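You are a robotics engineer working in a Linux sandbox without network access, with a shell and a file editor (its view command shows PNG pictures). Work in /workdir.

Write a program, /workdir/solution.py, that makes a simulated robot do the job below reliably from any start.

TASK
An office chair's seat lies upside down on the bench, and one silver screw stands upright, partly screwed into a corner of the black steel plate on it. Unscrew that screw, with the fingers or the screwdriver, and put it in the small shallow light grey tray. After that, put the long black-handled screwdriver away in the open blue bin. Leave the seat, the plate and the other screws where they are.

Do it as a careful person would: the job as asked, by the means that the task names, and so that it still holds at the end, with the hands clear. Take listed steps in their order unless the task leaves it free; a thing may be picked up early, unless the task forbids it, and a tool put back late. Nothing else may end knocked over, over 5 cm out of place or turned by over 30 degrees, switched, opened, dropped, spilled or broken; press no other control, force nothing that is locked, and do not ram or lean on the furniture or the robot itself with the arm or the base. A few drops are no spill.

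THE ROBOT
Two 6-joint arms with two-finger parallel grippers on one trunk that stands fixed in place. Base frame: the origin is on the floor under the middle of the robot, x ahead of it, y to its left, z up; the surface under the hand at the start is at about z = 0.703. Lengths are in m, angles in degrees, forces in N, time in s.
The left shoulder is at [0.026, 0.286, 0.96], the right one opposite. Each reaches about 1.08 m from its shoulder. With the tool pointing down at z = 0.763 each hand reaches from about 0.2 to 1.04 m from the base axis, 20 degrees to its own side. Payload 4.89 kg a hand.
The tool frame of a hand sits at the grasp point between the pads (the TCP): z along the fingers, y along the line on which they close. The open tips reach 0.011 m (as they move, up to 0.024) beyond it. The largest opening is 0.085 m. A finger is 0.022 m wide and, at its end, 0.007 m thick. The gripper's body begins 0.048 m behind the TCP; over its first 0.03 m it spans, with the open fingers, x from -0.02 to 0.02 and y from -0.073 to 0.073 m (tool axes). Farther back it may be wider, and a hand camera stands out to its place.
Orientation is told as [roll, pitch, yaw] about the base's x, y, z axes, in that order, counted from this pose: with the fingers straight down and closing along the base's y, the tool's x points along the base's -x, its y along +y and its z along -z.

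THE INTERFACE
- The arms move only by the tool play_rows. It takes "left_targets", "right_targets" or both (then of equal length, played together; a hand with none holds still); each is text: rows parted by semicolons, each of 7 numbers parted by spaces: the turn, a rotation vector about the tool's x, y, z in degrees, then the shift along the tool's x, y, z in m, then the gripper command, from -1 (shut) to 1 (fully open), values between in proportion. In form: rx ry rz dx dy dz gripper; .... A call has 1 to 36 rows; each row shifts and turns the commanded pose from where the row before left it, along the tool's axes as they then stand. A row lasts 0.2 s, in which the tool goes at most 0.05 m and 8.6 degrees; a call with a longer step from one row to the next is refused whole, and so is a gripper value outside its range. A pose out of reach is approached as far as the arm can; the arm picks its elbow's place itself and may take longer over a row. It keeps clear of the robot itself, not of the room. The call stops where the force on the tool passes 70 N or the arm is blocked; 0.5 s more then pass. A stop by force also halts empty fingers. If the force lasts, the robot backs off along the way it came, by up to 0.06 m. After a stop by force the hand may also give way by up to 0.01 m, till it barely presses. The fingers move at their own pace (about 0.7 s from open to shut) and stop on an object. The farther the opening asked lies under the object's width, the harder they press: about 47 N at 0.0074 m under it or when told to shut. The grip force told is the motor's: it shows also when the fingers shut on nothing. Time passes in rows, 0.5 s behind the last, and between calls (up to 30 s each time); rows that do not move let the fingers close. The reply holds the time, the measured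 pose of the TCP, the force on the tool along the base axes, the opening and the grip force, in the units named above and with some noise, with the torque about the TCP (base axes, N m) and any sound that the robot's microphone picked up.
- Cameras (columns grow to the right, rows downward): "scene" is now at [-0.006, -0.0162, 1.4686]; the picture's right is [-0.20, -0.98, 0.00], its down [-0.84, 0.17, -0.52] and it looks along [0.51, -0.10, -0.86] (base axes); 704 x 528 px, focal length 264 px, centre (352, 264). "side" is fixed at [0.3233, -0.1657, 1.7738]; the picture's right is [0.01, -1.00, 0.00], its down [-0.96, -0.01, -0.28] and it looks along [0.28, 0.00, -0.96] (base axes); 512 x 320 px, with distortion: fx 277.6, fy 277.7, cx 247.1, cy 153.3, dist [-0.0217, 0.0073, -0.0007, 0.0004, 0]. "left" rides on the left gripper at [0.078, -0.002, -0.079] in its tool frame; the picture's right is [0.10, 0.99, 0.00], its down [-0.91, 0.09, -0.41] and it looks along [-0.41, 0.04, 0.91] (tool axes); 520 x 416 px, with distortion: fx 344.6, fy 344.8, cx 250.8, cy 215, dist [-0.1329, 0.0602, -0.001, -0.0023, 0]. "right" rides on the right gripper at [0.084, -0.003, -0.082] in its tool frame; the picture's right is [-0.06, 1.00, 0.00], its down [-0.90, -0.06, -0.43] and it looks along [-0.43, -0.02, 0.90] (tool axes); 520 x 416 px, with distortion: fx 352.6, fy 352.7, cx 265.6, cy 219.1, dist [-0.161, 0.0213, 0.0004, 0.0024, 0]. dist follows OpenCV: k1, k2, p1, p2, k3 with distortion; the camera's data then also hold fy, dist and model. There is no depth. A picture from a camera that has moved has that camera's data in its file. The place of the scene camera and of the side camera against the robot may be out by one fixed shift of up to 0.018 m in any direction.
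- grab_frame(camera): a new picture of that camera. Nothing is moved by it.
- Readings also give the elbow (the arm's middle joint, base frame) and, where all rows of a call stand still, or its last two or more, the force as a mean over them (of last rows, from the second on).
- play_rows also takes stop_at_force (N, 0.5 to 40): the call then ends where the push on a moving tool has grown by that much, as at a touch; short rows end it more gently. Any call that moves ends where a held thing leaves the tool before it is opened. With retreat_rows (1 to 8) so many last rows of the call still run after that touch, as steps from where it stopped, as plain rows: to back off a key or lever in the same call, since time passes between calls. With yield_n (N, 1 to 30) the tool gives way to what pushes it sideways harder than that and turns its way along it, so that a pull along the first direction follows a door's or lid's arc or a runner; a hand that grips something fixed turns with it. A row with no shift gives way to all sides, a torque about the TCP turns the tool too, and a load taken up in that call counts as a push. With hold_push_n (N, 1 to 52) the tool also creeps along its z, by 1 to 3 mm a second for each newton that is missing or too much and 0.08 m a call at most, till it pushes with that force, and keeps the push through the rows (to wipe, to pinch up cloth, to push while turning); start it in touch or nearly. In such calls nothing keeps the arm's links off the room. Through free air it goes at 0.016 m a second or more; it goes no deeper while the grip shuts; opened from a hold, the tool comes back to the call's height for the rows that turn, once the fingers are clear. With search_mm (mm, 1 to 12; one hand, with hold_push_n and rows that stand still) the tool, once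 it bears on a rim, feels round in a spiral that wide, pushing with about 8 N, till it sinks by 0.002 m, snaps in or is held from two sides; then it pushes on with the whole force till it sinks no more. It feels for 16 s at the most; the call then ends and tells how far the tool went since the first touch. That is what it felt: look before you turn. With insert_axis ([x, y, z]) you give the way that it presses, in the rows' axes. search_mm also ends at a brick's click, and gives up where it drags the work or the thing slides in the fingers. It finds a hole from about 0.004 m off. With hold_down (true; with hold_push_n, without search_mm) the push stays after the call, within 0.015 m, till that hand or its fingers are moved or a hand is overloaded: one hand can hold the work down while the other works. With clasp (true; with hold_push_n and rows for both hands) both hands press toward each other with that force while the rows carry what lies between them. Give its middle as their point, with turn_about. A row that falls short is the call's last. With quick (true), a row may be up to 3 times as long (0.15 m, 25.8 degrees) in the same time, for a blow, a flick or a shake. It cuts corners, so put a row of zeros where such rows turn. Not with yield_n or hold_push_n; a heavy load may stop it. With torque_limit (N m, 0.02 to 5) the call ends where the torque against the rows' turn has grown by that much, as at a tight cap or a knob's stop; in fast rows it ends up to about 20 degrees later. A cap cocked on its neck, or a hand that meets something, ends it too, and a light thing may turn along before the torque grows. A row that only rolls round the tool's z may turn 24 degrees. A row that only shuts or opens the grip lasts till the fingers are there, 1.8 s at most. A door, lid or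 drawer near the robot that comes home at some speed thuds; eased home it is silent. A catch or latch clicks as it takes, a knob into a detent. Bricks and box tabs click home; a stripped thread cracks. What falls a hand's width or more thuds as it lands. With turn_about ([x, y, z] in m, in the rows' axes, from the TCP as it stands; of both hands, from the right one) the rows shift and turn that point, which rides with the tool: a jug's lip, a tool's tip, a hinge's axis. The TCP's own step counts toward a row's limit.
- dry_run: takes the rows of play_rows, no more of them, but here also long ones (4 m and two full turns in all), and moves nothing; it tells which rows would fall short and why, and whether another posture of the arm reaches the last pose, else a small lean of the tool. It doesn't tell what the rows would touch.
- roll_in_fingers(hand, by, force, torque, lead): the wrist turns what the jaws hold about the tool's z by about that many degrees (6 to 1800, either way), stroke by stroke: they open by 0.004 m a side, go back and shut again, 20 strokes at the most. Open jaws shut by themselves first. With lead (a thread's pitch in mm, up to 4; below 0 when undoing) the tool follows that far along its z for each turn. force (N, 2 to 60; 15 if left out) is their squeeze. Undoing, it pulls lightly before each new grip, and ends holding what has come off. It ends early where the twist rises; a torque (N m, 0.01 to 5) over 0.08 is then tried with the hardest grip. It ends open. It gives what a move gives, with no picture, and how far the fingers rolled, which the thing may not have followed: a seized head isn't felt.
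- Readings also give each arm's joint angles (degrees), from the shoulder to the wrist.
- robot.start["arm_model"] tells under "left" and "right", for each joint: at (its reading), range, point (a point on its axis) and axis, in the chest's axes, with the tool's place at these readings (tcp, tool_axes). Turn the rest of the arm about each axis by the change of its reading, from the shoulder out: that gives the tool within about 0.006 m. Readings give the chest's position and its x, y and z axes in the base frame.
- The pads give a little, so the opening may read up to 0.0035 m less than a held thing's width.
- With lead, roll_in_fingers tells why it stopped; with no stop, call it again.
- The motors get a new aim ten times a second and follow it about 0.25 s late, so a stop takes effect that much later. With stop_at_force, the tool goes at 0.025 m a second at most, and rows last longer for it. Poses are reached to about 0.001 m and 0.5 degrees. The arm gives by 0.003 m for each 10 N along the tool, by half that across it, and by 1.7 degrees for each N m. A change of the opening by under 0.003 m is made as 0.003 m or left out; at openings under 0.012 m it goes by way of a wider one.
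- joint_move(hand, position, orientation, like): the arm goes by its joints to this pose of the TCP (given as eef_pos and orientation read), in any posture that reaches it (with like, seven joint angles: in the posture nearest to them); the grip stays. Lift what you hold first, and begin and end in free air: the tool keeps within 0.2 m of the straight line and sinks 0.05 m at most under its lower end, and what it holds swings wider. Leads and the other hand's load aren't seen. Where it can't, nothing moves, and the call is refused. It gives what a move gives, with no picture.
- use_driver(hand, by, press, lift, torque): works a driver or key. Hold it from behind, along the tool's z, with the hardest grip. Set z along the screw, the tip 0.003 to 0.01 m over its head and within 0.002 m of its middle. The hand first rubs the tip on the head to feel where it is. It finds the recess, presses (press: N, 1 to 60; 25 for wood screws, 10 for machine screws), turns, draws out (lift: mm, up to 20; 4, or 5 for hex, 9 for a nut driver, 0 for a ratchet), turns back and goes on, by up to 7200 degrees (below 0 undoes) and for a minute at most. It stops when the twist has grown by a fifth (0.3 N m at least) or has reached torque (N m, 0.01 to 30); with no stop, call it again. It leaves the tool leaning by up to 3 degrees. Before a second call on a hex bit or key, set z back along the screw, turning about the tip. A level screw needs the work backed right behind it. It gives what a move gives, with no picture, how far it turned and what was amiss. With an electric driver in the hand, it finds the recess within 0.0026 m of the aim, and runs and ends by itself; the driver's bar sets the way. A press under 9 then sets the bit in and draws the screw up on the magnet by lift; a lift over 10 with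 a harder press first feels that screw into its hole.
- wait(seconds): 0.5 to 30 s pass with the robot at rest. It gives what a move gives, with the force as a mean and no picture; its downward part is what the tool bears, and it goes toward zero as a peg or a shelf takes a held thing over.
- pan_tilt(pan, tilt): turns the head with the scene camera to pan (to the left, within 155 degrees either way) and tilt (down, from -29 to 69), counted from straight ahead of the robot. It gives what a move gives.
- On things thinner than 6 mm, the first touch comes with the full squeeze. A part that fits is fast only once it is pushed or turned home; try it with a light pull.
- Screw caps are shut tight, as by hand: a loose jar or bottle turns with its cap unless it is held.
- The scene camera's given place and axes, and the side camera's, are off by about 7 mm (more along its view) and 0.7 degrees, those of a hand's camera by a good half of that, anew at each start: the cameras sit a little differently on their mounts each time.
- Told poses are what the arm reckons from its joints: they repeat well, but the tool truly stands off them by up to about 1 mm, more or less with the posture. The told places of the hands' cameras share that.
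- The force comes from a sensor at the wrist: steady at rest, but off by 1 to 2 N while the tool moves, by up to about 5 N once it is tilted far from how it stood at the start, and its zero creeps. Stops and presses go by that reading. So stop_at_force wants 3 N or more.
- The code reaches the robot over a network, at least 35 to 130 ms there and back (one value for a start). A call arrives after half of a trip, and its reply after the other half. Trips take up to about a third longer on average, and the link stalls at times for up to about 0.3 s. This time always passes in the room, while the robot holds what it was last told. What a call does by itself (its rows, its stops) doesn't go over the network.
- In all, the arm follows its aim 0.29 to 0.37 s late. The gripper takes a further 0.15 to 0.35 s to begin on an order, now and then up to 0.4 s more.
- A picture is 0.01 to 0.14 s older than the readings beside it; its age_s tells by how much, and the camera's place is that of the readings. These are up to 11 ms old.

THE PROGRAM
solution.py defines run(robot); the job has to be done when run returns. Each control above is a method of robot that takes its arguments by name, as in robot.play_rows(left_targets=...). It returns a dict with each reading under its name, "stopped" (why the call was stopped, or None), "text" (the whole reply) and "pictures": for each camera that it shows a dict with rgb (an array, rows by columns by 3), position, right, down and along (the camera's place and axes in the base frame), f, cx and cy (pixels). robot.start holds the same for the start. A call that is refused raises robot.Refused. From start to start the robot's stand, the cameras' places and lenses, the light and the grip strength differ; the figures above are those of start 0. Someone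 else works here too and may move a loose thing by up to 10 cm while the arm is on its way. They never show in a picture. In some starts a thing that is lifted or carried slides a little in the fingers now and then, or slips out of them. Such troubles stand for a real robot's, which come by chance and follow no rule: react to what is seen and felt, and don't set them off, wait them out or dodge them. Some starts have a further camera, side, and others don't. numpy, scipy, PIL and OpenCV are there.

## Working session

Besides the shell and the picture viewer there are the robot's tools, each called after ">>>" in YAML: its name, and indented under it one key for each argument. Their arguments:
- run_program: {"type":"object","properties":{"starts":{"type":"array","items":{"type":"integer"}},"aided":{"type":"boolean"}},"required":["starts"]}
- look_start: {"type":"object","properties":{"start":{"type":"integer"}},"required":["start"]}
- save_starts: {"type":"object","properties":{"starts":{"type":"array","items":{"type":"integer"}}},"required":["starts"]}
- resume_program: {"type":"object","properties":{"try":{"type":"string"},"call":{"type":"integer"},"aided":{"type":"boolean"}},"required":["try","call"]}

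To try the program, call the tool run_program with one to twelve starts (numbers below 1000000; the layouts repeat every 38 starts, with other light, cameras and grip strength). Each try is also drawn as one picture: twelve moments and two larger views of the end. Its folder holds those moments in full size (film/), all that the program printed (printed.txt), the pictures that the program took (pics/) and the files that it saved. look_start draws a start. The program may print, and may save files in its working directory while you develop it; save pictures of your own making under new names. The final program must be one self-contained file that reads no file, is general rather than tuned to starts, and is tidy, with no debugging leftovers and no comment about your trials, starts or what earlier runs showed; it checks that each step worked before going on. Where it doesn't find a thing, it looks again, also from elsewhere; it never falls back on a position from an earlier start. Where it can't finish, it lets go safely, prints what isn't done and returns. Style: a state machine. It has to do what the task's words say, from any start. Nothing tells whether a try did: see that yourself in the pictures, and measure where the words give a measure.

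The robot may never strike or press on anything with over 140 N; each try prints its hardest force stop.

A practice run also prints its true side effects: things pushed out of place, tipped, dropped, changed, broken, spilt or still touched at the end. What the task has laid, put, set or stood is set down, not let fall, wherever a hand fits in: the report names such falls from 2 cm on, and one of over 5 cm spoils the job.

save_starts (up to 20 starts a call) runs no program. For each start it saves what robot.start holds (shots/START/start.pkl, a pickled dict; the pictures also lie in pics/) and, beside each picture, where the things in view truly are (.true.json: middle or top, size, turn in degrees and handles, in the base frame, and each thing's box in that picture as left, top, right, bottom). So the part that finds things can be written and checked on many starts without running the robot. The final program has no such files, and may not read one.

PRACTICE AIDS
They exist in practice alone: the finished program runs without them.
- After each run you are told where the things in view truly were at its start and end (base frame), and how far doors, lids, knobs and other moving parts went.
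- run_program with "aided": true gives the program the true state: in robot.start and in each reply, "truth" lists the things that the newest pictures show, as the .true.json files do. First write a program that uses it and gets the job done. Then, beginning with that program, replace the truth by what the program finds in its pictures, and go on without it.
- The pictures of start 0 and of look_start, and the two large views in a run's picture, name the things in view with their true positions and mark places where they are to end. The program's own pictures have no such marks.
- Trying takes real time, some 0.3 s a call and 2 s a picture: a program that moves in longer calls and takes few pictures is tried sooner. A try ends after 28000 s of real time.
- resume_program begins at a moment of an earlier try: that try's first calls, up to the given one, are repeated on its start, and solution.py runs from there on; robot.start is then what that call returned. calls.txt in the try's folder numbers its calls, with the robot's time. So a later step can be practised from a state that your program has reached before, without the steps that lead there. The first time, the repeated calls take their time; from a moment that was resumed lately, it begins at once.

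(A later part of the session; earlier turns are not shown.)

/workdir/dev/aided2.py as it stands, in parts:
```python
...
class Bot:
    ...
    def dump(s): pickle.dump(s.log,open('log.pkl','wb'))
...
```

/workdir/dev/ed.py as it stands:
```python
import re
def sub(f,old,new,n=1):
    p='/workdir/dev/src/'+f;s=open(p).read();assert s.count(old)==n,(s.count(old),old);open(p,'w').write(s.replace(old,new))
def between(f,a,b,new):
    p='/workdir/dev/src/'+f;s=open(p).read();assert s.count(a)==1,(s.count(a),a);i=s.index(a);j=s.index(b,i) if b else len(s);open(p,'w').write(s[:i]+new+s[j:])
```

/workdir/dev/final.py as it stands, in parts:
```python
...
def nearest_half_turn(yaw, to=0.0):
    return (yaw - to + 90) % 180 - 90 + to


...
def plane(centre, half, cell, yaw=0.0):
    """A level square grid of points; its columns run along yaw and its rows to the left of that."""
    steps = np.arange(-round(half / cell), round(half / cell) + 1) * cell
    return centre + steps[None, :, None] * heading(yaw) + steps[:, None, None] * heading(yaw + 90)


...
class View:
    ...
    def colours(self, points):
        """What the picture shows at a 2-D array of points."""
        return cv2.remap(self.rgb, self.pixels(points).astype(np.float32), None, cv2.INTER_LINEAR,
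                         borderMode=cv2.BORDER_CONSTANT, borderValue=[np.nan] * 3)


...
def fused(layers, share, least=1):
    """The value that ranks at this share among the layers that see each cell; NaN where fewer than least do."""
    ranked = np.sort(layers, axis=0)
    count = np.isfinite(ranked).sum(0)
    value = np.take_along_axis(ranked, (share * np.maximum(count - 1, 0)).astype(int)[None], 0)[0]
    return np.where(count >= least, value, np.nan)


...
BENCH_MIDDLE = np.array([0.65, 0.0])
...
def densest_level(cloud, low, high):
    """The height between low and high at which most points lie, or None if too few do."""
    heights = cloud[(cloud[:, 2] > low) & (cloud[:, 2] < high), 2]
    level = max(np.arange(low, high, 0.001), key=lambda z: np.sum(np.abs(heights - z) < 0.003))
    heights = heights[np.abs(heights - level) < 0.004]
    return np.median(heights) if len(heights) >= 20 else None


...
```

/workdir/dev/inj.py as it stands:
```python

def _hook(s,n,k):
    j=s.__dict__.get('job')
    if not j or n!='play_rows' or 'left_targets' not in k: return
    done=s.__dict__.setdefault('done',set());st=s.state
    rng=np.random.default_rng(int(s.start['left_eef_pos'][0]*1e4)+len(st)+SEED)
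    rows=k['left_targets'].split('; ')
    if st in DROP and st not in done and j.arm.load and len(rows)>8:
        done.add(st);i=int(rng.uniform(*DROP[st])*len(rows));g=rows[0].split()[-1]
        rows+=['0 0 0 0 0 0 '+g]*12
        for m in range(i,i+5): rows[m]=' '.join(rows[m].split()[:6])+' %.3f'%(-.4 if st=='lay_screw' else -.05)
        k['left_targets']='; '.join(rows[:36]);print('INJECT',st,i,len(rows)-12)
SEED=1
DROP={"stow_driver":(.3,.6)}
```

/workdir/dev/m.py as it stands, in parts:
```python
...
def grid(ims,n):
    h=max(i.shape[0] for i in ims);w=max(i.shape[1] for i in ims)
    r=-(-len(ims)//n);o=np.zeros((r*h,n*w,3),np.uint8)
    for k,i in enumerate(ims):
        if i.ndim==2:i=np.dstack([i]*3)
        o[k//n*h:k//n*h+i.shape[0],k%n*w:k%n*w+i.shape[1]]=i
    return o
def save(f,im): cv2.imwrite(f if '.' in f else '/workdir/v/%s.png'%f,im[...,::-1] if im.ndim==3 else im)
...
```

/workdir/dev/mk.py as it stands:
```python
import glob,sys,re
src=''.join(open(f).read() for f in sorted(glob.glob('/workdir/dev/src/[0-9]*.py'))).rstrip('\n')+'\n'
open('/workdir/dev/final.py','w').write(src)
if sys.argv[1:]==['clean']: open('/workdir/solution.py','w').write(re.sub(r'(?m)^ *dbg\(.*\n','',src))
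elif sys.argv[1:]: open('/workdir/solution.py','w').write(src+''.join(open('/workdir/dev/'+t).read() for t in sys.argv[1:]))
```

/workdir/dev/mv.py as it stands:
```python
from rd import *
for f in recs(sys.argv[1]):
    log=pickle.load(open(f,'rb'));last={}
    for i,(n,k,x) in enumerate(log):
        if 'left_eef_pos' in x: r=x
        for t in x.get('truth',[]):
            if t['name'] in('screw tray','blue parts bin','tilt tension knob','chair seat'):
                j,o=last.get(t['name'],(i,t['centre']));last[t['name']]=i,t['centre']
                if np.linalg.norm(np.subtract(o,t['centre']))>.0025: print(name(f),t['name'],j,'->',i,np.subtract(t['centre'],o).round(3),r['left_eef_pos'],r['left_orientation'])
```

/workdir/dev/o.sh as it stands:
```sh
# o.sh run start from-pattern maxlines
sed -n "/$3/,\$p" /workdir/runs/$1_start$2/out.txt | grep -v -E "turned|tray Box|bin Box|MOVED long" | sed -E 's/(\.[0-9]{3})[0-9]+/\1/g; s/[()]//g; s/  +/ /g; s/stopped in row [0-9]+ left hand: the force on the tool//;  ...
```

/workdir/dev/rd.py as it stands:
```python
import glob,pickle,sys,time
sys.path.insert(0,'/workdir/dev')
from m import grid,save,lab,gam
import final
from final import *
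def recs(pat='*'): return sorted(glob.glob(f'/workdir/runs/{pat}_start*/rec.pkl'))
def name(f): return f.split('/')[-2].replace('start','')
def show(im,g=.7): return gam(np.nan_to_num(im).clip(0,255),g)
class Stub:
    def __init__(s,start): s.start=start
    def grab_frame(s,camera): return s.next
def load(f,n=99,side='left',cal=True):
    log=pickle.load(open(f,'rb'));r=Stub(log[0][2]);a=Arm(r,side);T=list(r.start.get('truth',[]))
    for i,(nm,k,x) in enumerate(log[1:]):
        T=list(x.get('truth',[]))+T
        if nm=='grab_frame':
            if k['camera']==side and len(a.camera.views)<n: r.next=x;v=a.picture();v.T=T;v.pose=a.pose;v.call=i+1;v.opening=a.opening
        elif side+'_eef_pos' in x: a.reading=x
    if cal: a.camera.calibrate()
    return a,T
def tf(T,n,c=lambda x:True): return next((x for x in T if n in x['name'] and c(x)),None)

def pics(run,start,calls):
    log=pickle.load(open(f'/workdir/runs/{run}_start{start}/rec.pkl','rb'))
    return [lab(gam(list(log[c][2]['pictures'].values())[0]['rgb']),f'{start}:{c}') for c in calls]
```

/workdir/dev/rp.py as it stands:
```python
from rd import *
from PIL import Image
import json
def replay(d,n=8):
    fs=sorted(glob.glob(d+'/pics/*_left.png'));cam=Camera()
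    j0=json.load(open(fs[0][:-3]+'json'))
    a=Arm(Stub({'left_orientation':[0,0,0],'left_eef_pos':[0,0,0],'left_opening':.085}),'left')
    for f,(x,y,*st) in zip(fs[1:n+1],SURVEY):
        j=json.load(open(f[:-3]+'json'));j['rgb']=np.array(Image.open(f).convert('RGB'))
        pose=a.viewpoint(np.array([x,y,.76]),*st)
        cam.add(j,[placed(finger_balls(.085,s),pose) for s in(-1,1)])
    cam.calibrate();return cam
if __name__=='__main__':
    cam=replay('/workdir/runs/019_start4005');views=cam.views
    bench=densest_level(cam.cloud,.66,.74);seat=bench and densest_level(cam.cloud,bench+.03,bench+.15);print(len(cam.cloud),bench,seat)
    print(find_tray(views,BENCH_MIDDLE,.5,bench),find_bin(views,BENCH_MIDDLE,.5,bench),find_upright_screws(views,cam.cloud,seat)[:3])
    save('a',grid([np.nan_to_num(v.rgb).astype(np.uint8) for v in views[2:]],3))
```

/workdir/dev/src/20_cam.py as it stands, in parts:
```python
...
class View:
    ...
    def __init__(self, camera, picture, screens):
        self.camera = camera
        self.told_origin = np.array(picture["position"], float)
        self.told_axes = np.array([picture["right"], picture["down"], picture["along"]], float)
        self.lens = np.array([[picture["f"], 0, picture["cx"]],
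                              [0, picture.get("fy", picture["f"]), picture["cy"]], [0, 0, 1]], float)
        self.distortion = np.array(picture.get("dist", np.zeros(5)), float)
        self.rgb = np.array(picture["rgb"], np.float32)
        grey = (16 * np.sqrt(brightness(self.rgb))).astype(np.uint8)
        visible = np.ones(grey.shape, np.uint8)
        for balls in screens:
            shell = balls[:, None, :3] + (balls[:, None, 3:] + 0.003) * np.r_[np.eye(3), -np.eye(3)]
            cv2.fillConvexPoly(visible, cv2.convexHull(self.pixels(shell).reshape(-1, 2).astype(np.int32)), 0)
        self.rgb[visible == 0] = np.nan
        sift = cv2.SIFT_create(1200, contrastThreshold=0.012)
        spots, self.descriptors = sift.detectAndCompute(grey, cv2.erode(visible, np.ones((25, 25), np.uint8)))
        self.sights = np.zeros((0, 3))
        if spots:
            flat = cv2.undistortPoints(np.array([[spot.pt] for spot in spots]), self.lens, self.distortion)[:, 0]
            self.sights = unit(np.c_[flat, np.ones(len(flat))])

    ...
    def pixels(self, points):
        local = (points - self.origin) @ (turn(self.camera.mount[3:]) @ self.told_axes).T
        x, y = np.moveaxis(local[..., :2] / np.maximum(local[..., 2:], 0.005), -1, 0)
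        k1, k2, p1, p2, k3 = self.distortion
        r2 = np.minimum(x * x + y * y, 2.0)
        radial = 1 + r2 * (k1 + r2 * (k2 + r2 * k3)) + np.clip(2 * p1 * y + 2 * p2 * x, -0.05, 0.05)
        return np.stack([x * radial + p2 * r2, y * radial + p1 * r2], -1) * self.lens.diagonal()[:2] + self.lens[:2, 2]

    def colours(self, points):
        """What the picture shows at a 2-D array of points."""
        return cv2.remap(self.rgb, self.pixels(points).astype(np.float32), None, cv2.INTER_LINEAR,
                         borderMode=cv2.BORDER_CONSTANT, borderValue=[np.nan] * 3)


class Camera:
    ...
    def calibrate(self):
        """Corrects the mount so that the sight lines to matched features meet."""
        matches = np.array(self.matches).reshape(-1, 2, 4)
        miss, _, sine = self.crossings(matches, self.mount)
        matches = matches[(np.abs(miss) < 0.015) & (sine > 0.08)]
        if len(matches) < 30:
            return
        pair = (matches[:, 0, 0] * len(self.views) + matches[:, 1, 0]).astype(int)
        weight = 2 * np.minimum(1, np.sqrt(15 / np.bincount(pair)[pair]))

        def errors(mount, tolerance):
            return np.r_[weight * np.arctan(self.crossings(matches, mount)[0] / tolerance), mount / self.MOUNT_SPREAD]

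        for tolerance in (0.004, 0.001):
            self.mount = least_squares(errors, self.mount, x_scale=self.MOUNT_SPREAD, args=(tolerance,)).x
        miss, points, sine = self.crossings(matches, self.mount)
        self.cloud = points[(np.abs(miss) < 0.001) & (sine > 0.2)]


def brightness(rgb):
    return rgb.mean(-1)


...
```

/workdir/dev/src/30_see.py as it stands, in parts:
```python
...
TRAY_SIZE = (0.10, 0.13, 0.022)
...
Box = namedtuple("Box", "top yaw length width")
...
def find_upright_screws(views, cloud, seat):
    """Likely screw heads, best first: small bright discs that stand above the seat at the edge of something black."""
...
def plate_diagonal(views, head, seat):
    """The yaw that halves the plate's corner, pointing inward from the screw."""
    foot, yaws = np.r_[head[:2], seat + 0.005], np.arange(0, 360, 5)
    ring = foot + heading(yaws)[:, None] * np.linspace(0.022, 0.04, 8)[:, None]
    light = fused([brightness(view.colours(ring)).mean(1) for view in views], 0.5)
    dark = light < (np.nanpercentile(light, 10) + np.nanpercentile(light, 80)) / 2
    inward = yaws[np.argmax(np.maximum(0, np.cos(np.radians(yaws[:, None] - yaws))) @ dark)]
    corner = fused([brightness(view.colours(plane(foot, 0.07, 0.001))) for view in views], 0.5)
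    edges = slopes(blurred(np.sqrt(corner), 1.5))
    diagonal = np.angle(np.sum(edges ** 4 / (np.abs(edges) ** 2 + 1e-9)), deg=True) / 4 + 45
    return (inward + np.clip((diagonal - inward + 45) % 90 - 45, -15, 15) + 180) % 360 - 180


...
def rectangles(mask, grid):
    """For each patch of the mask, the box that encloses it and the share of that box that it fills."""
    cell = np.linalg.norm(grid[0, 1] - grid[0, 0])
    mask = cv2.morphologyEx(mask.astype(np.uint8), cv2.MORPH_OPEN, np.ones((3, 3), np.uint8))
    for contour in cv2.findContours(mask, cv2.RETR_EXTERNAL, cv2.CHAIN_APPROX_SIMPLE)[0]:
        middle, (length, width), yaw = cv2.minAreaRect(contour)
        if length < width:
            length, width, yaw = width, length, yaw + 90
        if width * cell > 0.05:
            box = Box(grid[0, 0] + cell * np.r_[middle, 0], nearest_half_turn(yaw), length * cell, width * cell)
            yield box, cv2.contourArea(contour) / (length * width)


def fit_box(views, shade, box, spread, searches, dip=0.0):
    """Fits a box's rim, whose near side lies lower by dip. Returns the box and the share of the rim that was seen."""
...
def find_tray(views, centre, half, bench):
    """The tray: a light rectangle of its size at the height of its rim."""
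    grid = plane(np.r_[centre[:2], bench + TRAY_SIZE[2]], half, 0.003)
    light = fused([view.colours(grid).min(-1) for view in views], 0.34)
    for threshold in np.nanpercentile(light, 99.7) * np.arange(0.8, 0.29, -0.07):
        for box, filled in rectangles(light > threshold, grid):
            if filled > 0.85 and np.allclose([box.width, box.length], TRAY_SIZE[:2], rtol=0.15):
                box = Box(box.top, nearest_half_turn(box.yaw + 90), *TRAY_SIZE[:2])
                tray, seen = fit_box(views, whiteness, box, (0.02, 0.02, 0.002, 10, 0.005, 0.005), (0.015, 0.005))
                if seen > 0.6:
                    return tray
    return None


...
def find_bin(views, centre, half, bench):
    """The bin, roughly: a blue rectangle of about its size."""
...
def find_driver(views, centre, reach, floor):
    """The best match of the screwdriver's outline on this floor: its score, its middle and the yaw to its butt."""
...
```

View /workdir/v/a.png

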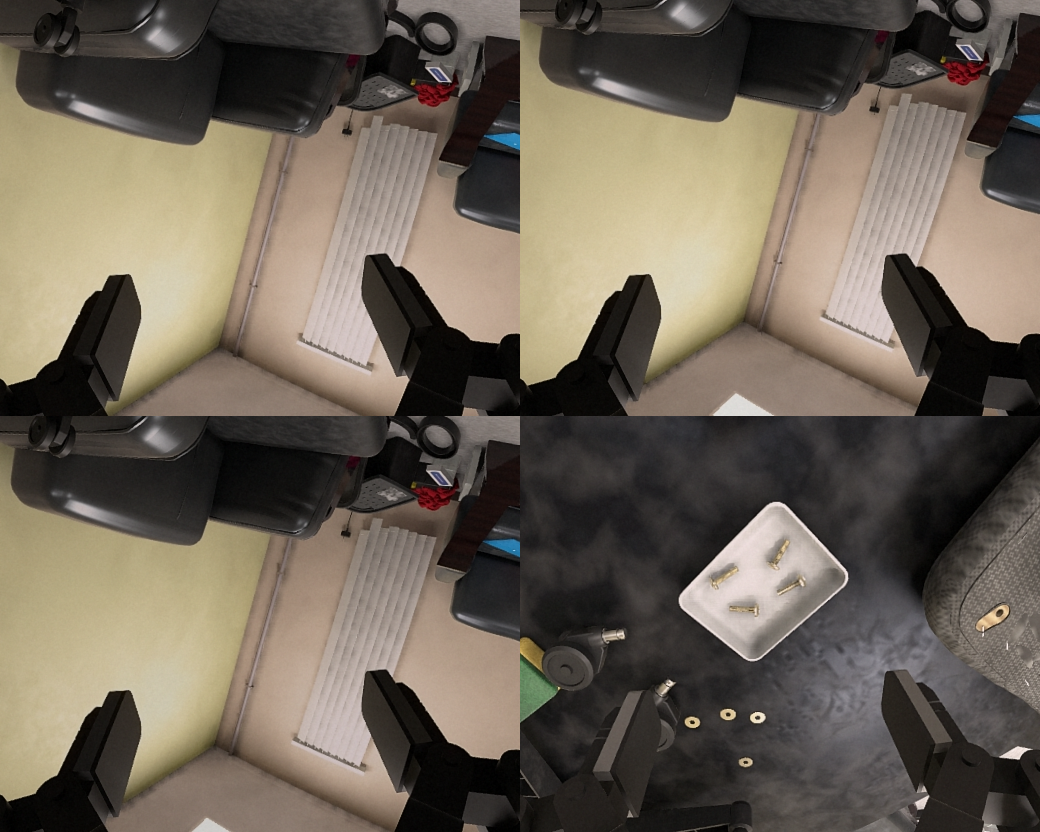

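```bash
cd /workdir/dev; cat > mksv.py <<'E'
from rp import *
from multiprocessing import Pool
import os
def f(d):
    cv2.setNumThreads(1);o='/tmp/sv/'+d.split('/')[-1]+'.pkl'
    if not os.path.exists(o): pickle.dump(replay(d),open(o,'wb'))
os.makedirs('/tmp/sv',exist_ok=True)
with Pool(4) as p: p.map(f,sorted(glob.glob('/workdir/runs/01[1-389]_*')+glob.glob('/workdir/runs/02*')))
E
python mksv.py; ls /tmp/sv | wc -l; cat > q.py <<'E'
from rp import *
ims=[]
for n in ('020_start16023','019_start4005','018_start194'):
    cam=pickle.load(open(f'/tmp/sv/{n}.pkl','rb'));v=cam.views;c=cam.cloud
    bench=densest_level(c,.74,.85)-.075
    g=plane(np.r_[BENCH_MIDDLE,bench+.022],.5,.003);L=np.array([w.colours(g).min(-1) for w in v])
    ims+=[np.dstack([np.nan_to_num(x).clip(0,255).astype(np.uint8)]*3) for x in (fused(L,.34),fused(L,.34,3),np.isfinite(L).sum(0)*30.)]
save('a',grid(ims,3))
E
python q.py
```

```text
65
```

View /workdir/v/a.png

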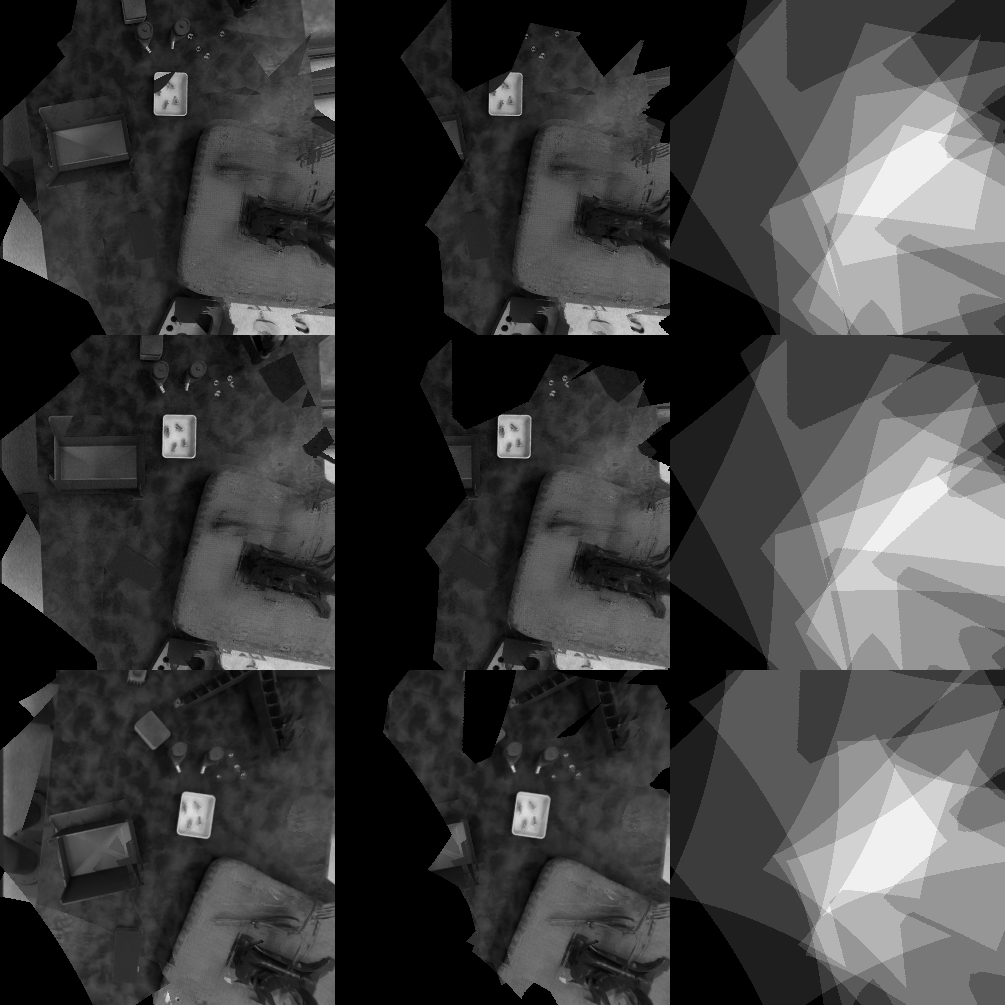

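```bash
cd /workdir/dev; cat > q.py <<'E'
from rp import *
cam=pickle.load(open(f'/tmp/sv/020_start16023.pkl','rb'));v=cam.views
def im(w):
    x=w.rgb.copy();x[np.isnan(x[...,0])]=(255,0,255);return x.astype(np.uint8)
save('a',grid([im(w) for w in v[4:7]],3))
E
python q.py
```

```text
(no output)
```

View /workdir/v/a.png

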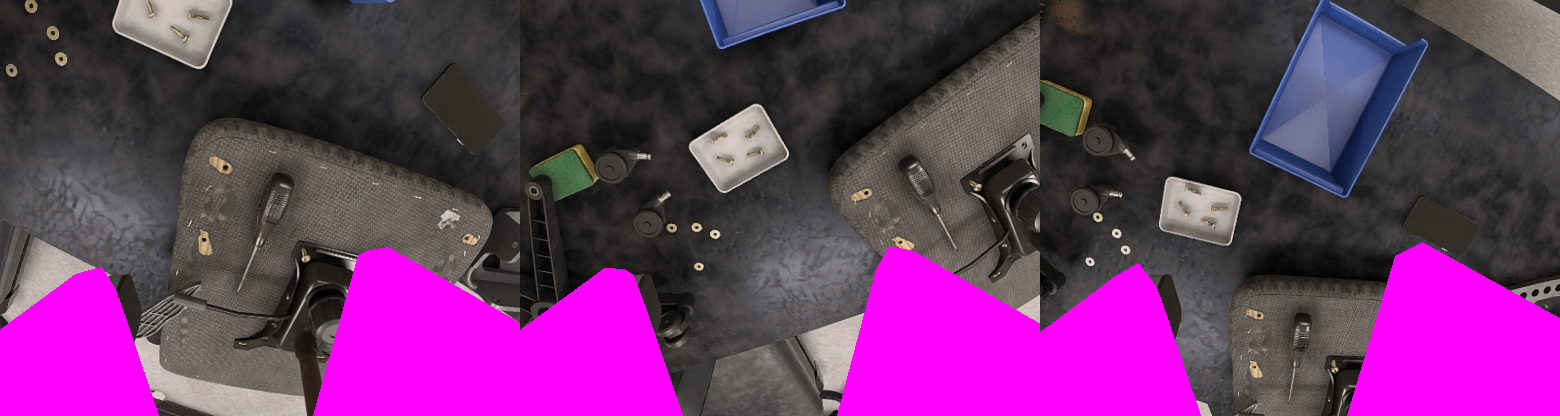

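```bash
cd /workdir/dev && cat > e.py <<'E'
from ed import *
f='20_cam.py'
between(f,'''        grey = (16 * np.sqrt''','''        self.sights = np.zeros((0, 3))''','''        self.screens = screens
        grey = (16 * np.sqrt(brightness(self.rgb))).astype(np.uint8)
        visible = cv2.erode(self.blank_hand(), np.ones((25, 25), np.uint8))
        spots, self.descriptors = cv2.SIFT_create(1200, contrastThreshold=0.012).detectAndCompute(grey, visible)
''')
sub(f,'''    def colours(self, points):''','''    def blank_hand(self):
        """Blanks what the hand and its load hide, and returns the mask of the rest."""
        visible = np.ones(self.rgb.shape[:2], np.uint8)
        for balls in self.screens:
            shell = balls[:, None, :3] + (balls[:, None, 3:] + 0.003) * np.r_[np.eye(3), -np.eye(3)]
            cv2.fillConvexPoly(visible, cv2.convexHull(self.pixels(shell).reshape(-1, 2).astype(np.int32)), 0)
        self.rgb[visible == 0] = np.nan
        return visible

    def colours(self, points):''')
sub(f,'''        self.cloud = points[(np.abs(miss) < 0.001) & (sine > 0.2)]
''','''        self.cloud = points[(np.abs(miss) < 0.001) & (sine > 0.2)]
        for view in self.views[-8:]:
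            view.blank_hand()
''')
f='30_see.py'
sub(f,'''"""For each patch of the mask, the box that encloses it and the share of that box that it fills."""''','''"""For each patch that lies wholly in the grid, the box that encloses it and the share of that box it fills."""''')
sub(f,'''        if width * cell > 0.05:
''','''        if width * cell > 0.05 and 0 < contour.min() and contour.max() < len(mask) - 1:
''')
sub(f,'''for view in views], 0.34)''','''for view in views], 0.5)''')
E
python e.py; python mk.py; rm -r /tmp/sv; python mksv.py; cat > sv.py <<'E'
from rp import *
from multiprocessing import Pool
import warnings;warnings.simplefilter('ignore')
def f(p):
    cv2.setNumThreads(1)
    cam=pickle.load(open(p,'rb'));v=cam.views;c=cam.cloud
    seat=densest_level(c,.74,.85);bench=densest_level(c,seat-.09,seat-.06) or seat-.075
    t=find_tray(v,BENCH_MIDDLE,.5,bench);b=find_bin(v,BENCH_MIDDLE,.5,bench);s=find_upright_screws(v,c,seat)
    g=plane(np.r_[BENCH_MIDDLE,bench+.022],.5,.003);light=fused([w.colours(g).min(-1) for w in v],.5)
    T=[];F=[]
    for th in np.nanpercentile(light, 99.7) * np.arange(0.8, 0.29, -0.07):
        for box,filled in rectangles(light>th,g):
            if filled>.7 and np.allclose([box.width, box.length], TRAY_SIZE[:2], rtol=0.25):
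                bb=Box(box.top, nearest_half_turn(box.yaw + 90), *TRAY_SIZE[:2])
                seen=fit_box(v, whiteness, bb, (0.02, 0.02, 0.002, 10, 0.005, 0.005), (0.015, 0.005))[1]
                ok=filled>.85 and np.allclose([box.width, box.length], TRAY_SIZE[:2], rtol=0.15) and seen>.6
                (T if .6<box.top[0]<.8 and -.32<box.top[1]<0 else F).append((bool(ok),round(filled,2),round(float(seen),2),box.top[:2].round(2)))
    dr=find_driver(v,s[0][1],.2,seat)
    return p[8:-4],t and t.top[:2].round(2),b and b.top[:2].round(2),b and (round(b.length/.235,2),round(b.width/.15,2)),sum(x[0] for x in T),min([x[2] for x in T]),F,s[0][0],s[1][0],dr[0],np.linalg.norm(dr[1]-s[0][1])
with Pool(4) as p: R=p.map(f,sorted(glob.glob('/tmp/sv/*')))
for r in R:
    if r[1] is None or r[2] is None or r[6] or r[4]<3 or r[10]>.1: print(*r)
print('tray',np.min([r[1] for r in R],0),np.max([r[1] for r in R],0),'bin',np.min([r[2] for r in R],0),np.max([r[2] for r in R],0),np.min([r[3] for r in R],0),np.max([r[3] for r in R],0))
for k in (4,5,7,8,9): print(k,np.percentile([r[k] for r in R],[0,10,50,90,100]).round(2))
E
python sv.py; python q.py
```

```text
012_start118 [ 0.74 -0.07] [0.45 0.03] (np.float64(0.97), np.float64(1.13)) 6 1.0 [(False, 0.92, 0.81, array([ 0.6 , -0.32]))] 2.1812105 0.97856945 0.41507819176648564 0.05801991748850038
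012_start121 [ 0.7  -0.16] [ 0.47 -0.06] (np.float64(1.1), np.float64(1.12)) 6 1.0 [(False, 0.71, 0.45, array([0.24, 0.2 ]))] 2.066575 1.160642 0.5016590119350938 0.06667572430228835
013_start180 [ 0.72 -0.14] [ 0.44 -0.04] (np.float64(1.02), np.float64(1.02)) 7 0.99 [(False, 0.73, 0.64, array([0.21, 0.33]))] 2.0818343 1.0543811 0.35299928705395284 0.05152452353985884
018_start194 [ 0.74 -0.07] [0.45 0.03] (np.float64(0.97), np.float64(1.13)) 7 1.0 [(False, 0.92, 0.9, array([ 0.6 , -0.32]))] 2.034295 1.0478864 0.42632594158730275 0.05973578843655019
019_start4005 [ 0.69 -0.2 ] [ 0.44 -0.11] (np.float64(1.09), np.float64(1.15)) 3 1.0 [(False, 0.7, 0.64, array([ 0.41, -0.12]))] 1.9598626 1.2999034 0.37374906699081434 0.05665628711726601
019_start5032 [ 0.73 -0.11] [ 0.45 -0.06] (np.float64(0.99), np.float64(1.12)) 6 1.0 [(False, 0.72, 0.67, array([0.21, 0.16]))] 2.010624 0.99725634 0.37856481943964454 0.058333461532375494
019_start6021 [ 0.68 -0.28] [ 0.41 -0.16] (np.float64(1.04), np.float64(1.07)) 6 1.0 [(False, 0.88, 0.91, array([0.58, 0.16]))] 1.849492 1.1318166 0.39807397441365877 0.0831098288902096
020_start13018 [ 0.73 -0.03] [0.43 0.01] (np.float64(1.01), np.float64(1.13)) 6 0.99 [(False, 0.74, 0.51, array([0.2 , 0.37]))] 2.138968 1.0004138 0.3694541853250174 0.05850421936049576
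tray [ 0.66 -0.28] [ 0.77 -0.03] bin [ 0.41 -0.16] [0.5  0.04] [0.94 1.  ] [1.1  1.25]
4 [3. 5. 6. 7. 7.]
5 [0.98 0.99 1.   1.   1.  ]
7 [1.65 1.81 1.96 2.16 2.33]
8 [0.93 0.98 1.14 1.27 1.4 ]
9 [0.28 0.36 0.38 0.45 0.5 ]
```

View /workdir/v/a.png

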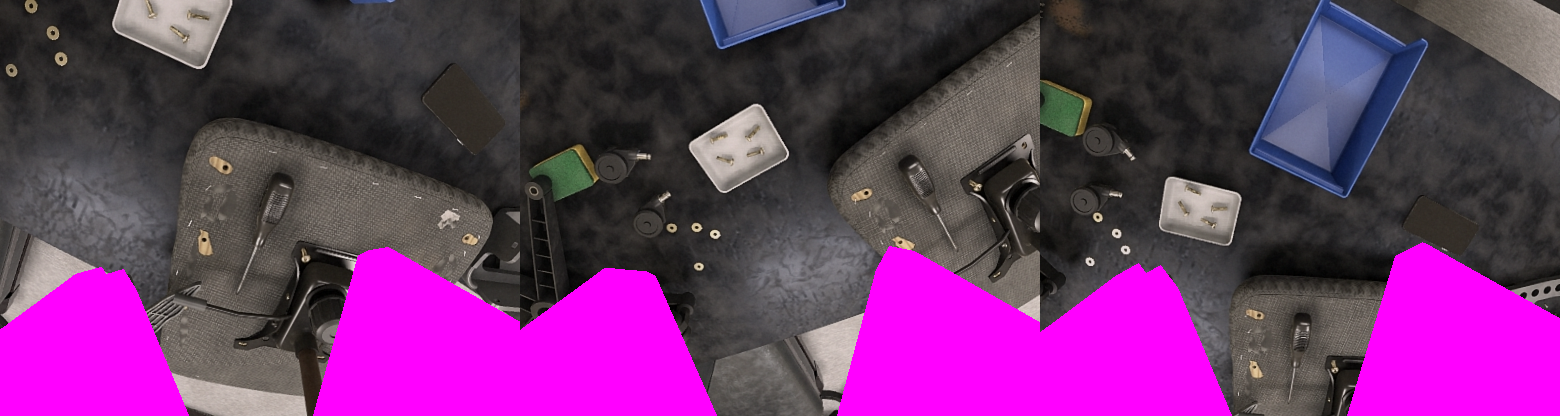

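```bash
cd /workdir/dev && cat > e.py <<'E'
from ed import *
sub('30_see.py','if seen > 0.6:','if seen > 0.75:')
E
python e.py; sed -i 's/^DROP=.*/DROP={"lay_screw":(.2,.6),"stow_driver":(.05,.2)}/' inj.py; python mk.py inj.py rec.py
```

```text
(no output)
```

>>> run_program:
  starts: [16023,4005,197]
  aided: true

```text
start 16023: the program ran to its end; ended at 810 s after 408 calls; force stops 0; side effects: driver was dropped, not set down; screw was dropped, not set down; long cross-head screwdriver was let fall 9 cm into its place; picture: runs/021_start16023/film.png
truly, at the start (base frame, m): long cross-head screwdriver middle [0.877, 0.009, 0.792], turned -171.0 degrees; blue parts bin middle [0.42, -0.067, 0.767], turned -100.0 degrees; castor wheel middle [0.579, -0.4, 0.745], turned to -0.0 degrees (shut 0.0, open 360.0); machine screw middle [0.631, -0.24, 0.713], turned -30.0 degrees; chair castor middle [0.589, -0.382, 0.728], turned -37.0 degrees; mobile phone middle [0.578, 0.213, 0.708], turned -10.0 degrees; machine screw middle [0.651, -0.19, 0.713], turned -148.0 degrees; machine screw middle [0.666, -0.251, 0.713], turned -28.0 degrees; screw tray middle [0.661, -0.221, 0.715], turned -89.0 degrees; machine screw middle [0.68, -0.203, 0.713], turned 7.0 degrees; castor wheel middle [0.579, -0.402, 0.712], turned to 0.1 degrees (shut 0.0, open 360.0); castor wheel middle [0.686, -0.411, 0.745], turned to -0.0 degrees (shut 0.0, open 360.0); chair castor middle [0.681, -0.39, 0.728], turned 3.0 degrees; tilt tension knob middle [0.907, 0.139, 0.863], turned to 0.0 degrees (shut 0.0, open 720.0)
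truly, at the end (base frame, m): long cross-head screwdriver middle [0.896, 0.009, 0.816], turned 9.0 degrees; blue parts bin middle [0.42, -0.067, 0.767], turned -100.0 degrees; castor wheel middle [0.579, -0.4, 0.745], turned to -0.0 degrees (shut 0.0, open 360.0); chair castor middle [0.589, -0.382, 0.728], turned -37.0 degrees; castor wheel middle [0.579, -0.402, 0.712], turned to 0.1 degrees (shut 0.0, open 360.0); scrubbing brush middle [0.409, -0.626, 0.746], turned -97.0 degrees; sponge middle [0.549, -0.491, 0.72]; machine screw middle [0.631, -0.24, 0.713], turned -30.0 degrees; machine screw middle [0.65, -0.218, 0.713], turned 1.0 degrees; machine screw middle [0.651, -0.19, 0.713], turned -148.0 degrees; machine screw middle [0.667, -0.252, 0.713], turned -28.0 degrees; screw tray middle [0.661, -0.221, 0.715], turned -89.0 degrees; castor wheel middle [0.686, -0.411, 0.745], turned to -0.0 degrees (shut 0.0, open 360.0); chair castor middle [0.681, -0.39, 0.728], turned 3.0 degrees; machine screw middle [0.68, -0.203, 0.713], turned 7.0 degrees; castor wheel middle [0.686, -0.412, 0.712], turned to 0.1 degrees (shut 0.0, open 360.0)
truly, parts that move: castor wheel turns from 0 (shut) to 360 (open) degrees: -0 at the start, -0 to -0 on the way, -0 at the end; castor wheel turns from 0 (shut) to 360 (open) degrees: 0.1 at the start, 0.1 to 0.1 on the way, 0.1 at the end; castor wheel turns from 0 (shut) to 360 (open) degrees: -0 at the start, -0 to -0 on the way, -0 at the end; tilt tension knob turns from 0 (shut) to 720 (open) degrees: 0 at the start, 0 to 0 on the way, 0 at the end; castor wheel turns from 0 (shut) to 360 (open) degrees: 0 at the start, 0 to 0 on the way, 0 at the end; castor wheel turns from 0 (shut) to 360 (open) degrees: 0 at the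 start, 0 to 0 on the way, 0 at the end; gas lift outer tube slides from 0 (shut) to 100 (open) mm: -0 at the start, -0 to -0 on the way, -0 at the end; tilt housing turns from 0 (shut) to 10 (open) degrees: -0 at the start, -0 to -0 on the way, -0 at the end
Not done: put the screwdriver in the bin

start 4005: the program ran to its end; ended at 642 s after 327 calls; force stops 0; side effects: none; picture: runs/021_start4005/film.png
truly, at the start (base frame, m): long cross-head screwdriver middle [0.866, 0.06, 0.782], turned -175.0 degrees; blue parts bin middle [0.445, -0.107, 0.759], turned -91.0 degrees; gas lift outer tube middle [0.993, 0.198, 1.085], slid to -0.0 (shut 0.0, open 0.1); tilt tension knob middle [0.907, 0.177, 0.853], turned to 0.0 degrees (shut 0.0, open 720.0); mobile phone middle [0.557, 0.209, 0.698], turned -56.0 degrees; castor wheel middle [0.624, -0.386, 0.736], turned to -0.0 degrees (shut 0.0, open 360.0); machine screw middle [0.871, 0.116, 0.779], turned -76.0 degrees
truly, at the end (base frame, m): long cross-head screwdriver middle [0.867, 0.06, 0.782], turned -175.0 degrees; blue parts bin middle [0.445, -0.107, 0.759], turned -91.0 degrees; machine screw middle [0.653, -0.123, 0.699], turned 46.0 degrees; machine screw middle [0.676, -0.168, 0.703], turned -148.0 degrees; machine screw middle [0.706, -0.181, 0.703], turned 7.0 degrees; screw tray middle [0.686, -0.199, 0.705], turned -89.0 degrees; machine screw middle [0.656, -0.218, 0.703], turned -30.0 degrees; machine screw middle [0.692, -0.229, 0.703], turned -28.0 degrees; chair castor middle [0.633, -0.367, 0.718], turned -32.0 degrees; castor wheel middle [0.624, -0.386, 0.736], turned to -0.0 degrees (shut 0.0, open 360.0); chair castor middle [0.725, -0.368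, 0.718], turned 8.0 degrees; castor wheel middle [0.731, -0.389, 0.736], turned to -0.0 degrees (shut 0.0, open 360.0); castor wheel middle [0.624, -0.388, 0.703], turned to 0.1 degrees (shut 0.0, open 360.0); flat washer middle [0.811, -0.336, 0.695], turned -44.0 degrees; castor wheel middle [0.732, -0.39, 0.703], turned to 0.1 degrees (shut 0.0, open 360.0); tilt tension knob middle [0.907, 0.177, 0.853], turned to 0.0 degrees (shut 0.0, open 720.0)
truly, parts that move: gas lift outer tube slides from 0 (shut) to 100 (open) mm: -0 at the start, -0 to -0 on the way, -0 at the end; tilt tension knob turns from 0 (shut) to 720 (open) degrees: 0 at the start, 0 to 0 on the way, 0 at the end; castor wheel turns from 0 (shut) to 360 (open) degrees: -0 at the start, -0 to -0 on the way, -0 at the end; tilt housing turns from 0 (shut) to 10 (open) degrees: -0 at the start, -0 to -0 on the way, -0 at the end; seat height lever turns from 0 (shut) to 9 (open) degrees: -0 at the start, -0 to -0 on the way, -0 at the end; castor wheel turns from 0 (shut) to 360 (open) degrees: -0 at the start, -0 to -0 on the way, -0 at the end; castor wheel turns from 0 (shut) to 360 (open) degrees: -0 at the start, -0 to -0 on the way, -0 at the end; castor wheel turns from 0 (shut) to 360 (open) degrees: 0.1 at the start, 0.1 to 0.1 on the way, 0.1 at the end
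Not done: put the screw in the tray; put the screwdriver in the bin

start 197: the program ran to its end; ended at 488 s after 294 calls; force stops 0; side effects: screw was dropped, not set down; picture: runs/021_start197/film.png
truly, at the start (base frame, m): long cross-head screwdriver middle [0.875, 0.093, 0.786], turned 4.0 degrees; blue parts bin middle [0.463, -0.058, 0.765], turned -94.0 degrees; castor wheel middle [0.638, -0.345, 0.74], turned to -0.0 degrees (shut 0.0, open 360.0); chair castor middle [0.646, -0.325, 0.722], turned -32.0 degrees; castor wheel middle [0.638, -0.347, 0.707], turned to 0.1 degrees (shut 0.0, open 360.0); castor wheel middle [0.745, -0.346, 0.74], turned to -0.0 degrees (shut 0.0, open 360.0); machine screw middle [0.671, -0.17, 0.707], turned -43.0 degrees; sponge middle [0.531, -0.436, 0.714]; chair castor middle [0.739, -0.326, 0.722], turned 8.0 degrees; machine screw middle [0.704, -0.188, 0.707], turned -40.0 degrees; screw tray middle [0.704, -0.157, 0.709], turned -101.0 degrees; machine screw middle [0.701, -0.125, 0.707], turned -160.0 degrees; castor wheel middle [0.746, -0.348, 0.707], turned to 0.1 degrees (shut 0.0, open 360.0); machine screw middle [0.727, -0.144, 0.707], turned -5.0 degrees; flat washer middle [0.765, -0.312, 0.699], turned -128.0 degrees; mobile phone middle [0.561, 0.247, 0.702], turned -9.0 degrees
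truly, at the end (base frame, m): long cross-head screwdriver middle [0.875, 0.093, 0.786], turned 4.0 degrees; blue parts bin middle [0.463, -0.058, 0.765], turned -94.0 degrees; machine screw middle [0.714, -0.043, 0.703], turned -94.0 degrees; machine screw middle [0.701, -0.125, 0.707], turned -160.0 degrees; machine screw middle [0.727, -0.144, 0.707], turned -5.0 degrees; screw tray middle [0.704, -0.157, 0.709], turned -101.0 degrees; machine screw middle [0.671, -0.17, 0.707], turned -43.0 degrees; machine screw middle [0.704, -0.188, 0.707], turned -40.0 degrees; tilt tension knob middle [0.918, 0.221, 0.857], turned to 0.0 degrees (shut 0.0, open 720.0); seat height lever middle [1.05, 0.039, 0.818], turned to -0.0 degrees (shut 0.0, open 9.0); flat washer middle [0.825, -0.296, 0.699], turned -13.0 degrees; flat washer middle [0.765, -0.312, 0.699], turned -128.0 degrees; chair castor middle [0.739, -0.326, 0.722], turned 8.0 degrees; castor wheel middle [0.745, -0.346, 0.74], turned to -0.0 degrees (shut 0.0, open 360.0); chair castor middle [0.646, -0.325, 0.722], turned -32.0 degrees; castor wheel middle [0.638, -0.345, 0.74], turned to -0.0 degrees (shut 0.0, open 360.0)
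truly, parts that move: castor wheel turns from 0 (shut) to 360 (open) degrees: -0 at the start, -0 to -0 on the way, -0 at the end; castor wheel turns from 0 (shut) to 360 (open) degrees: 0.1 at the start, 0.1 to 0.1 on the way, 0.1 at the end; castor wheel turns from 0 (shut) to 360 (open) degrees: -0 at the start, -0 to -0 on the way, -0 at the end; castor wheel turns from 0 (shut) to 360 (open) degrees: 0.1 at the start, 0.1 to 0.1 on the way, 0.1 at the end; castor wheel turns from 0 (shut) to 360 (open) degrees: 0 at the start, 0 to 0 on the way, 0 at the end; castor wheel turns from 0 (shut) to 360 (open) degrees: 0 at the start, 0 to 0 on the way, 0 at the end; gas lift outer tube slides from 0 (shut) to 100 (open) mm: -0 at the start, -0 to -0 on the way, -0 at the end; tilt tension knob turns from 0 (shut) to 720 (open) degrees: 0 at the start, 0 to 0 on the way, 0 at the end
Not done: put the screw in the tray; put the screwdriver in the bin
```

```bash
cd /workdir && dev/o.sh 021 4005 'INJECT lay' 36 130;dev/o.sh 021 197 'INJECT lay' 30 130; dev/o.sh 021 16023 'INJECT stow' 22 130
```

```text
INJECT lay_screw 11 19
HEARD ['heard: thud'] 164.0
[91] SLIPPED
[91] check_screw
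[95] new 0 1135 1118
[95] recover_screw
[120] fallen [ 0.648 -0.118 0.700] [ 0.644, -0.112, 0.702], [ 0.661, -0.131, 0.702]
 stop 124   4
[126] regrip 0.008 0.007 [-30.1, -15.2, -47.6]
[127] recover_screw
[153] fallen [ 0.648 -0.118 0.700] [ 0.644, -0.111, 0.700], [ 0.661, -0.131, 0.700]
 stop 157   4
[159] regrip 0.007 0.011 [-29.8, -29.7, -48.7]
[160] recover_screw
[186] fallen [ 0.646 -0.116 0.700] [ 0.645, -0.112, 0.700], [ 0.662, -0.132 , 0.700]
 stop 190   4
[192] regrip 0.007 0.009 [-30.1, -15.1, -47.6]
[193] recover_screw
[219] fallen [ 0.648 -0.118 0.700] [ 0.644, -0.112, 0.700], [ 0.662, -0.131, 0.700]
 stop 223   c 4
[225] regrip 0.007 0.020 [-0.1, -0.2, -47.5]
[226] recover_screw
[252] fallen [ 0.646 -0.116 0.700] [ 0.644, -0.112, 0.700], [ 0.662, -0.131, 0.700]
 stop 256   4
[258] regrip 0.008 0.009 [-30.1, -15.1, -48.0]
[259] recover_screw
[285] fallen [ 0.648 -0.118 0.700] [ 0.644, -0.112, 0.700], [ 0.662, -0.131, 0.700]
 stop 289   c 4
[291] regrip 0.008 0.021 [-0.2, 0.0, -46.8]
[292] recover_screw
[318] fallen [ 0.648 -0.116 0.700] [ 0.644, -0.112, 0.700], [ 0.662, -0.132 , 0.700]
 stop 322   4
[324] regrip 0.007 0.009 [-29.9, -14.8, -47.6]
Not done: put the screw in the tray; put the screwdriver in the bin

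INJECT lay_screw 11 19
HEARD ['heard: thud'] 169.0
[91] SLIPPED
[91] check_screw
[95] new 1 809 836
[95] recover_screw
[120] fallen [ 0.724 -0.04 0.705] [ 0.725, -0.041, 0.705], [ 0.699, -0.046, 0.705]
[125] regrip 0.013 -0.005 [0.0, 0.0, 12.5]
[126] lay_screw
[129] tray None
[131] tray None
[134] tray None
[153] tray None
[153] lay_screw
[156] tray None
[158] tray None
[161] tray None
[180] tray None
[180] lay_screw
[183] tray None
[185] tray None
[188] tray None
[207] tray None
[207] lay_screw
[210] tray None
[212] tray None
[215] tray None
[234] tray None
[234] lay_screw
[237] tray None

INJECT stow_driver 2 17
HEARD ['heard: thud'] 297.1
[159] SLIPPED
[159] check_driver
[166] in bin 0.000
[166] measure_bin
[172] search_driver
[188] search [0.294, [0.983, 0.108, 0.791], 13.0, 0.243, [0.904, 0.001, 0.791], -174.5, 0.214, [ 0.618, -0.248, 0.714], 83.0, 0.20
[188] grasp_driver
[194] driver 0.247 [1.020 0.017 0.791] 93.500
[200] driver 0.295 [0.909 0.008 0.791] -171.000
[209] driver 0.329 [ 0.700 -0.154 0.714] -80.000
[218] driver 0.268 [ 0.700 -0.152 0.714] -81.000
[227] driver 0.240 [ 0.699 -0.163 0.714] -91.500
[227] search_driver
[243] search [0.304, [0.988, 0.122, 0.791], 17.0, 0.243, [0.902, 0.001 , 0.791], -178.0, 0.194, [ 0.699, -0.161, 0.714], -80.0, 0.
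[243] grasp_driver
[249] driver 0.239 [1.023 0.001 0.791] 94.500
[255] driver 0.368 [0.988 0.120 0.791] 13.000
 stop 258   c 8
[258] HINDERED
[258] grasp_driver
```

```bash
cd /workdir/dev; cat > q.py <<'E'
from rd import *
save('a',grid(pics('021',197,[129,131,134])+pics('021',4005,[120])+pics('021',16023,[198,200]),3))
E
python q.py; python mv.py 021
```

```text
021_16023 tilt tension knob 256 -> 257 [0.003 0.002 0.   ] [0.9825, 0.1101, 0.9327] [15.2, -46.2, 22.5]
```

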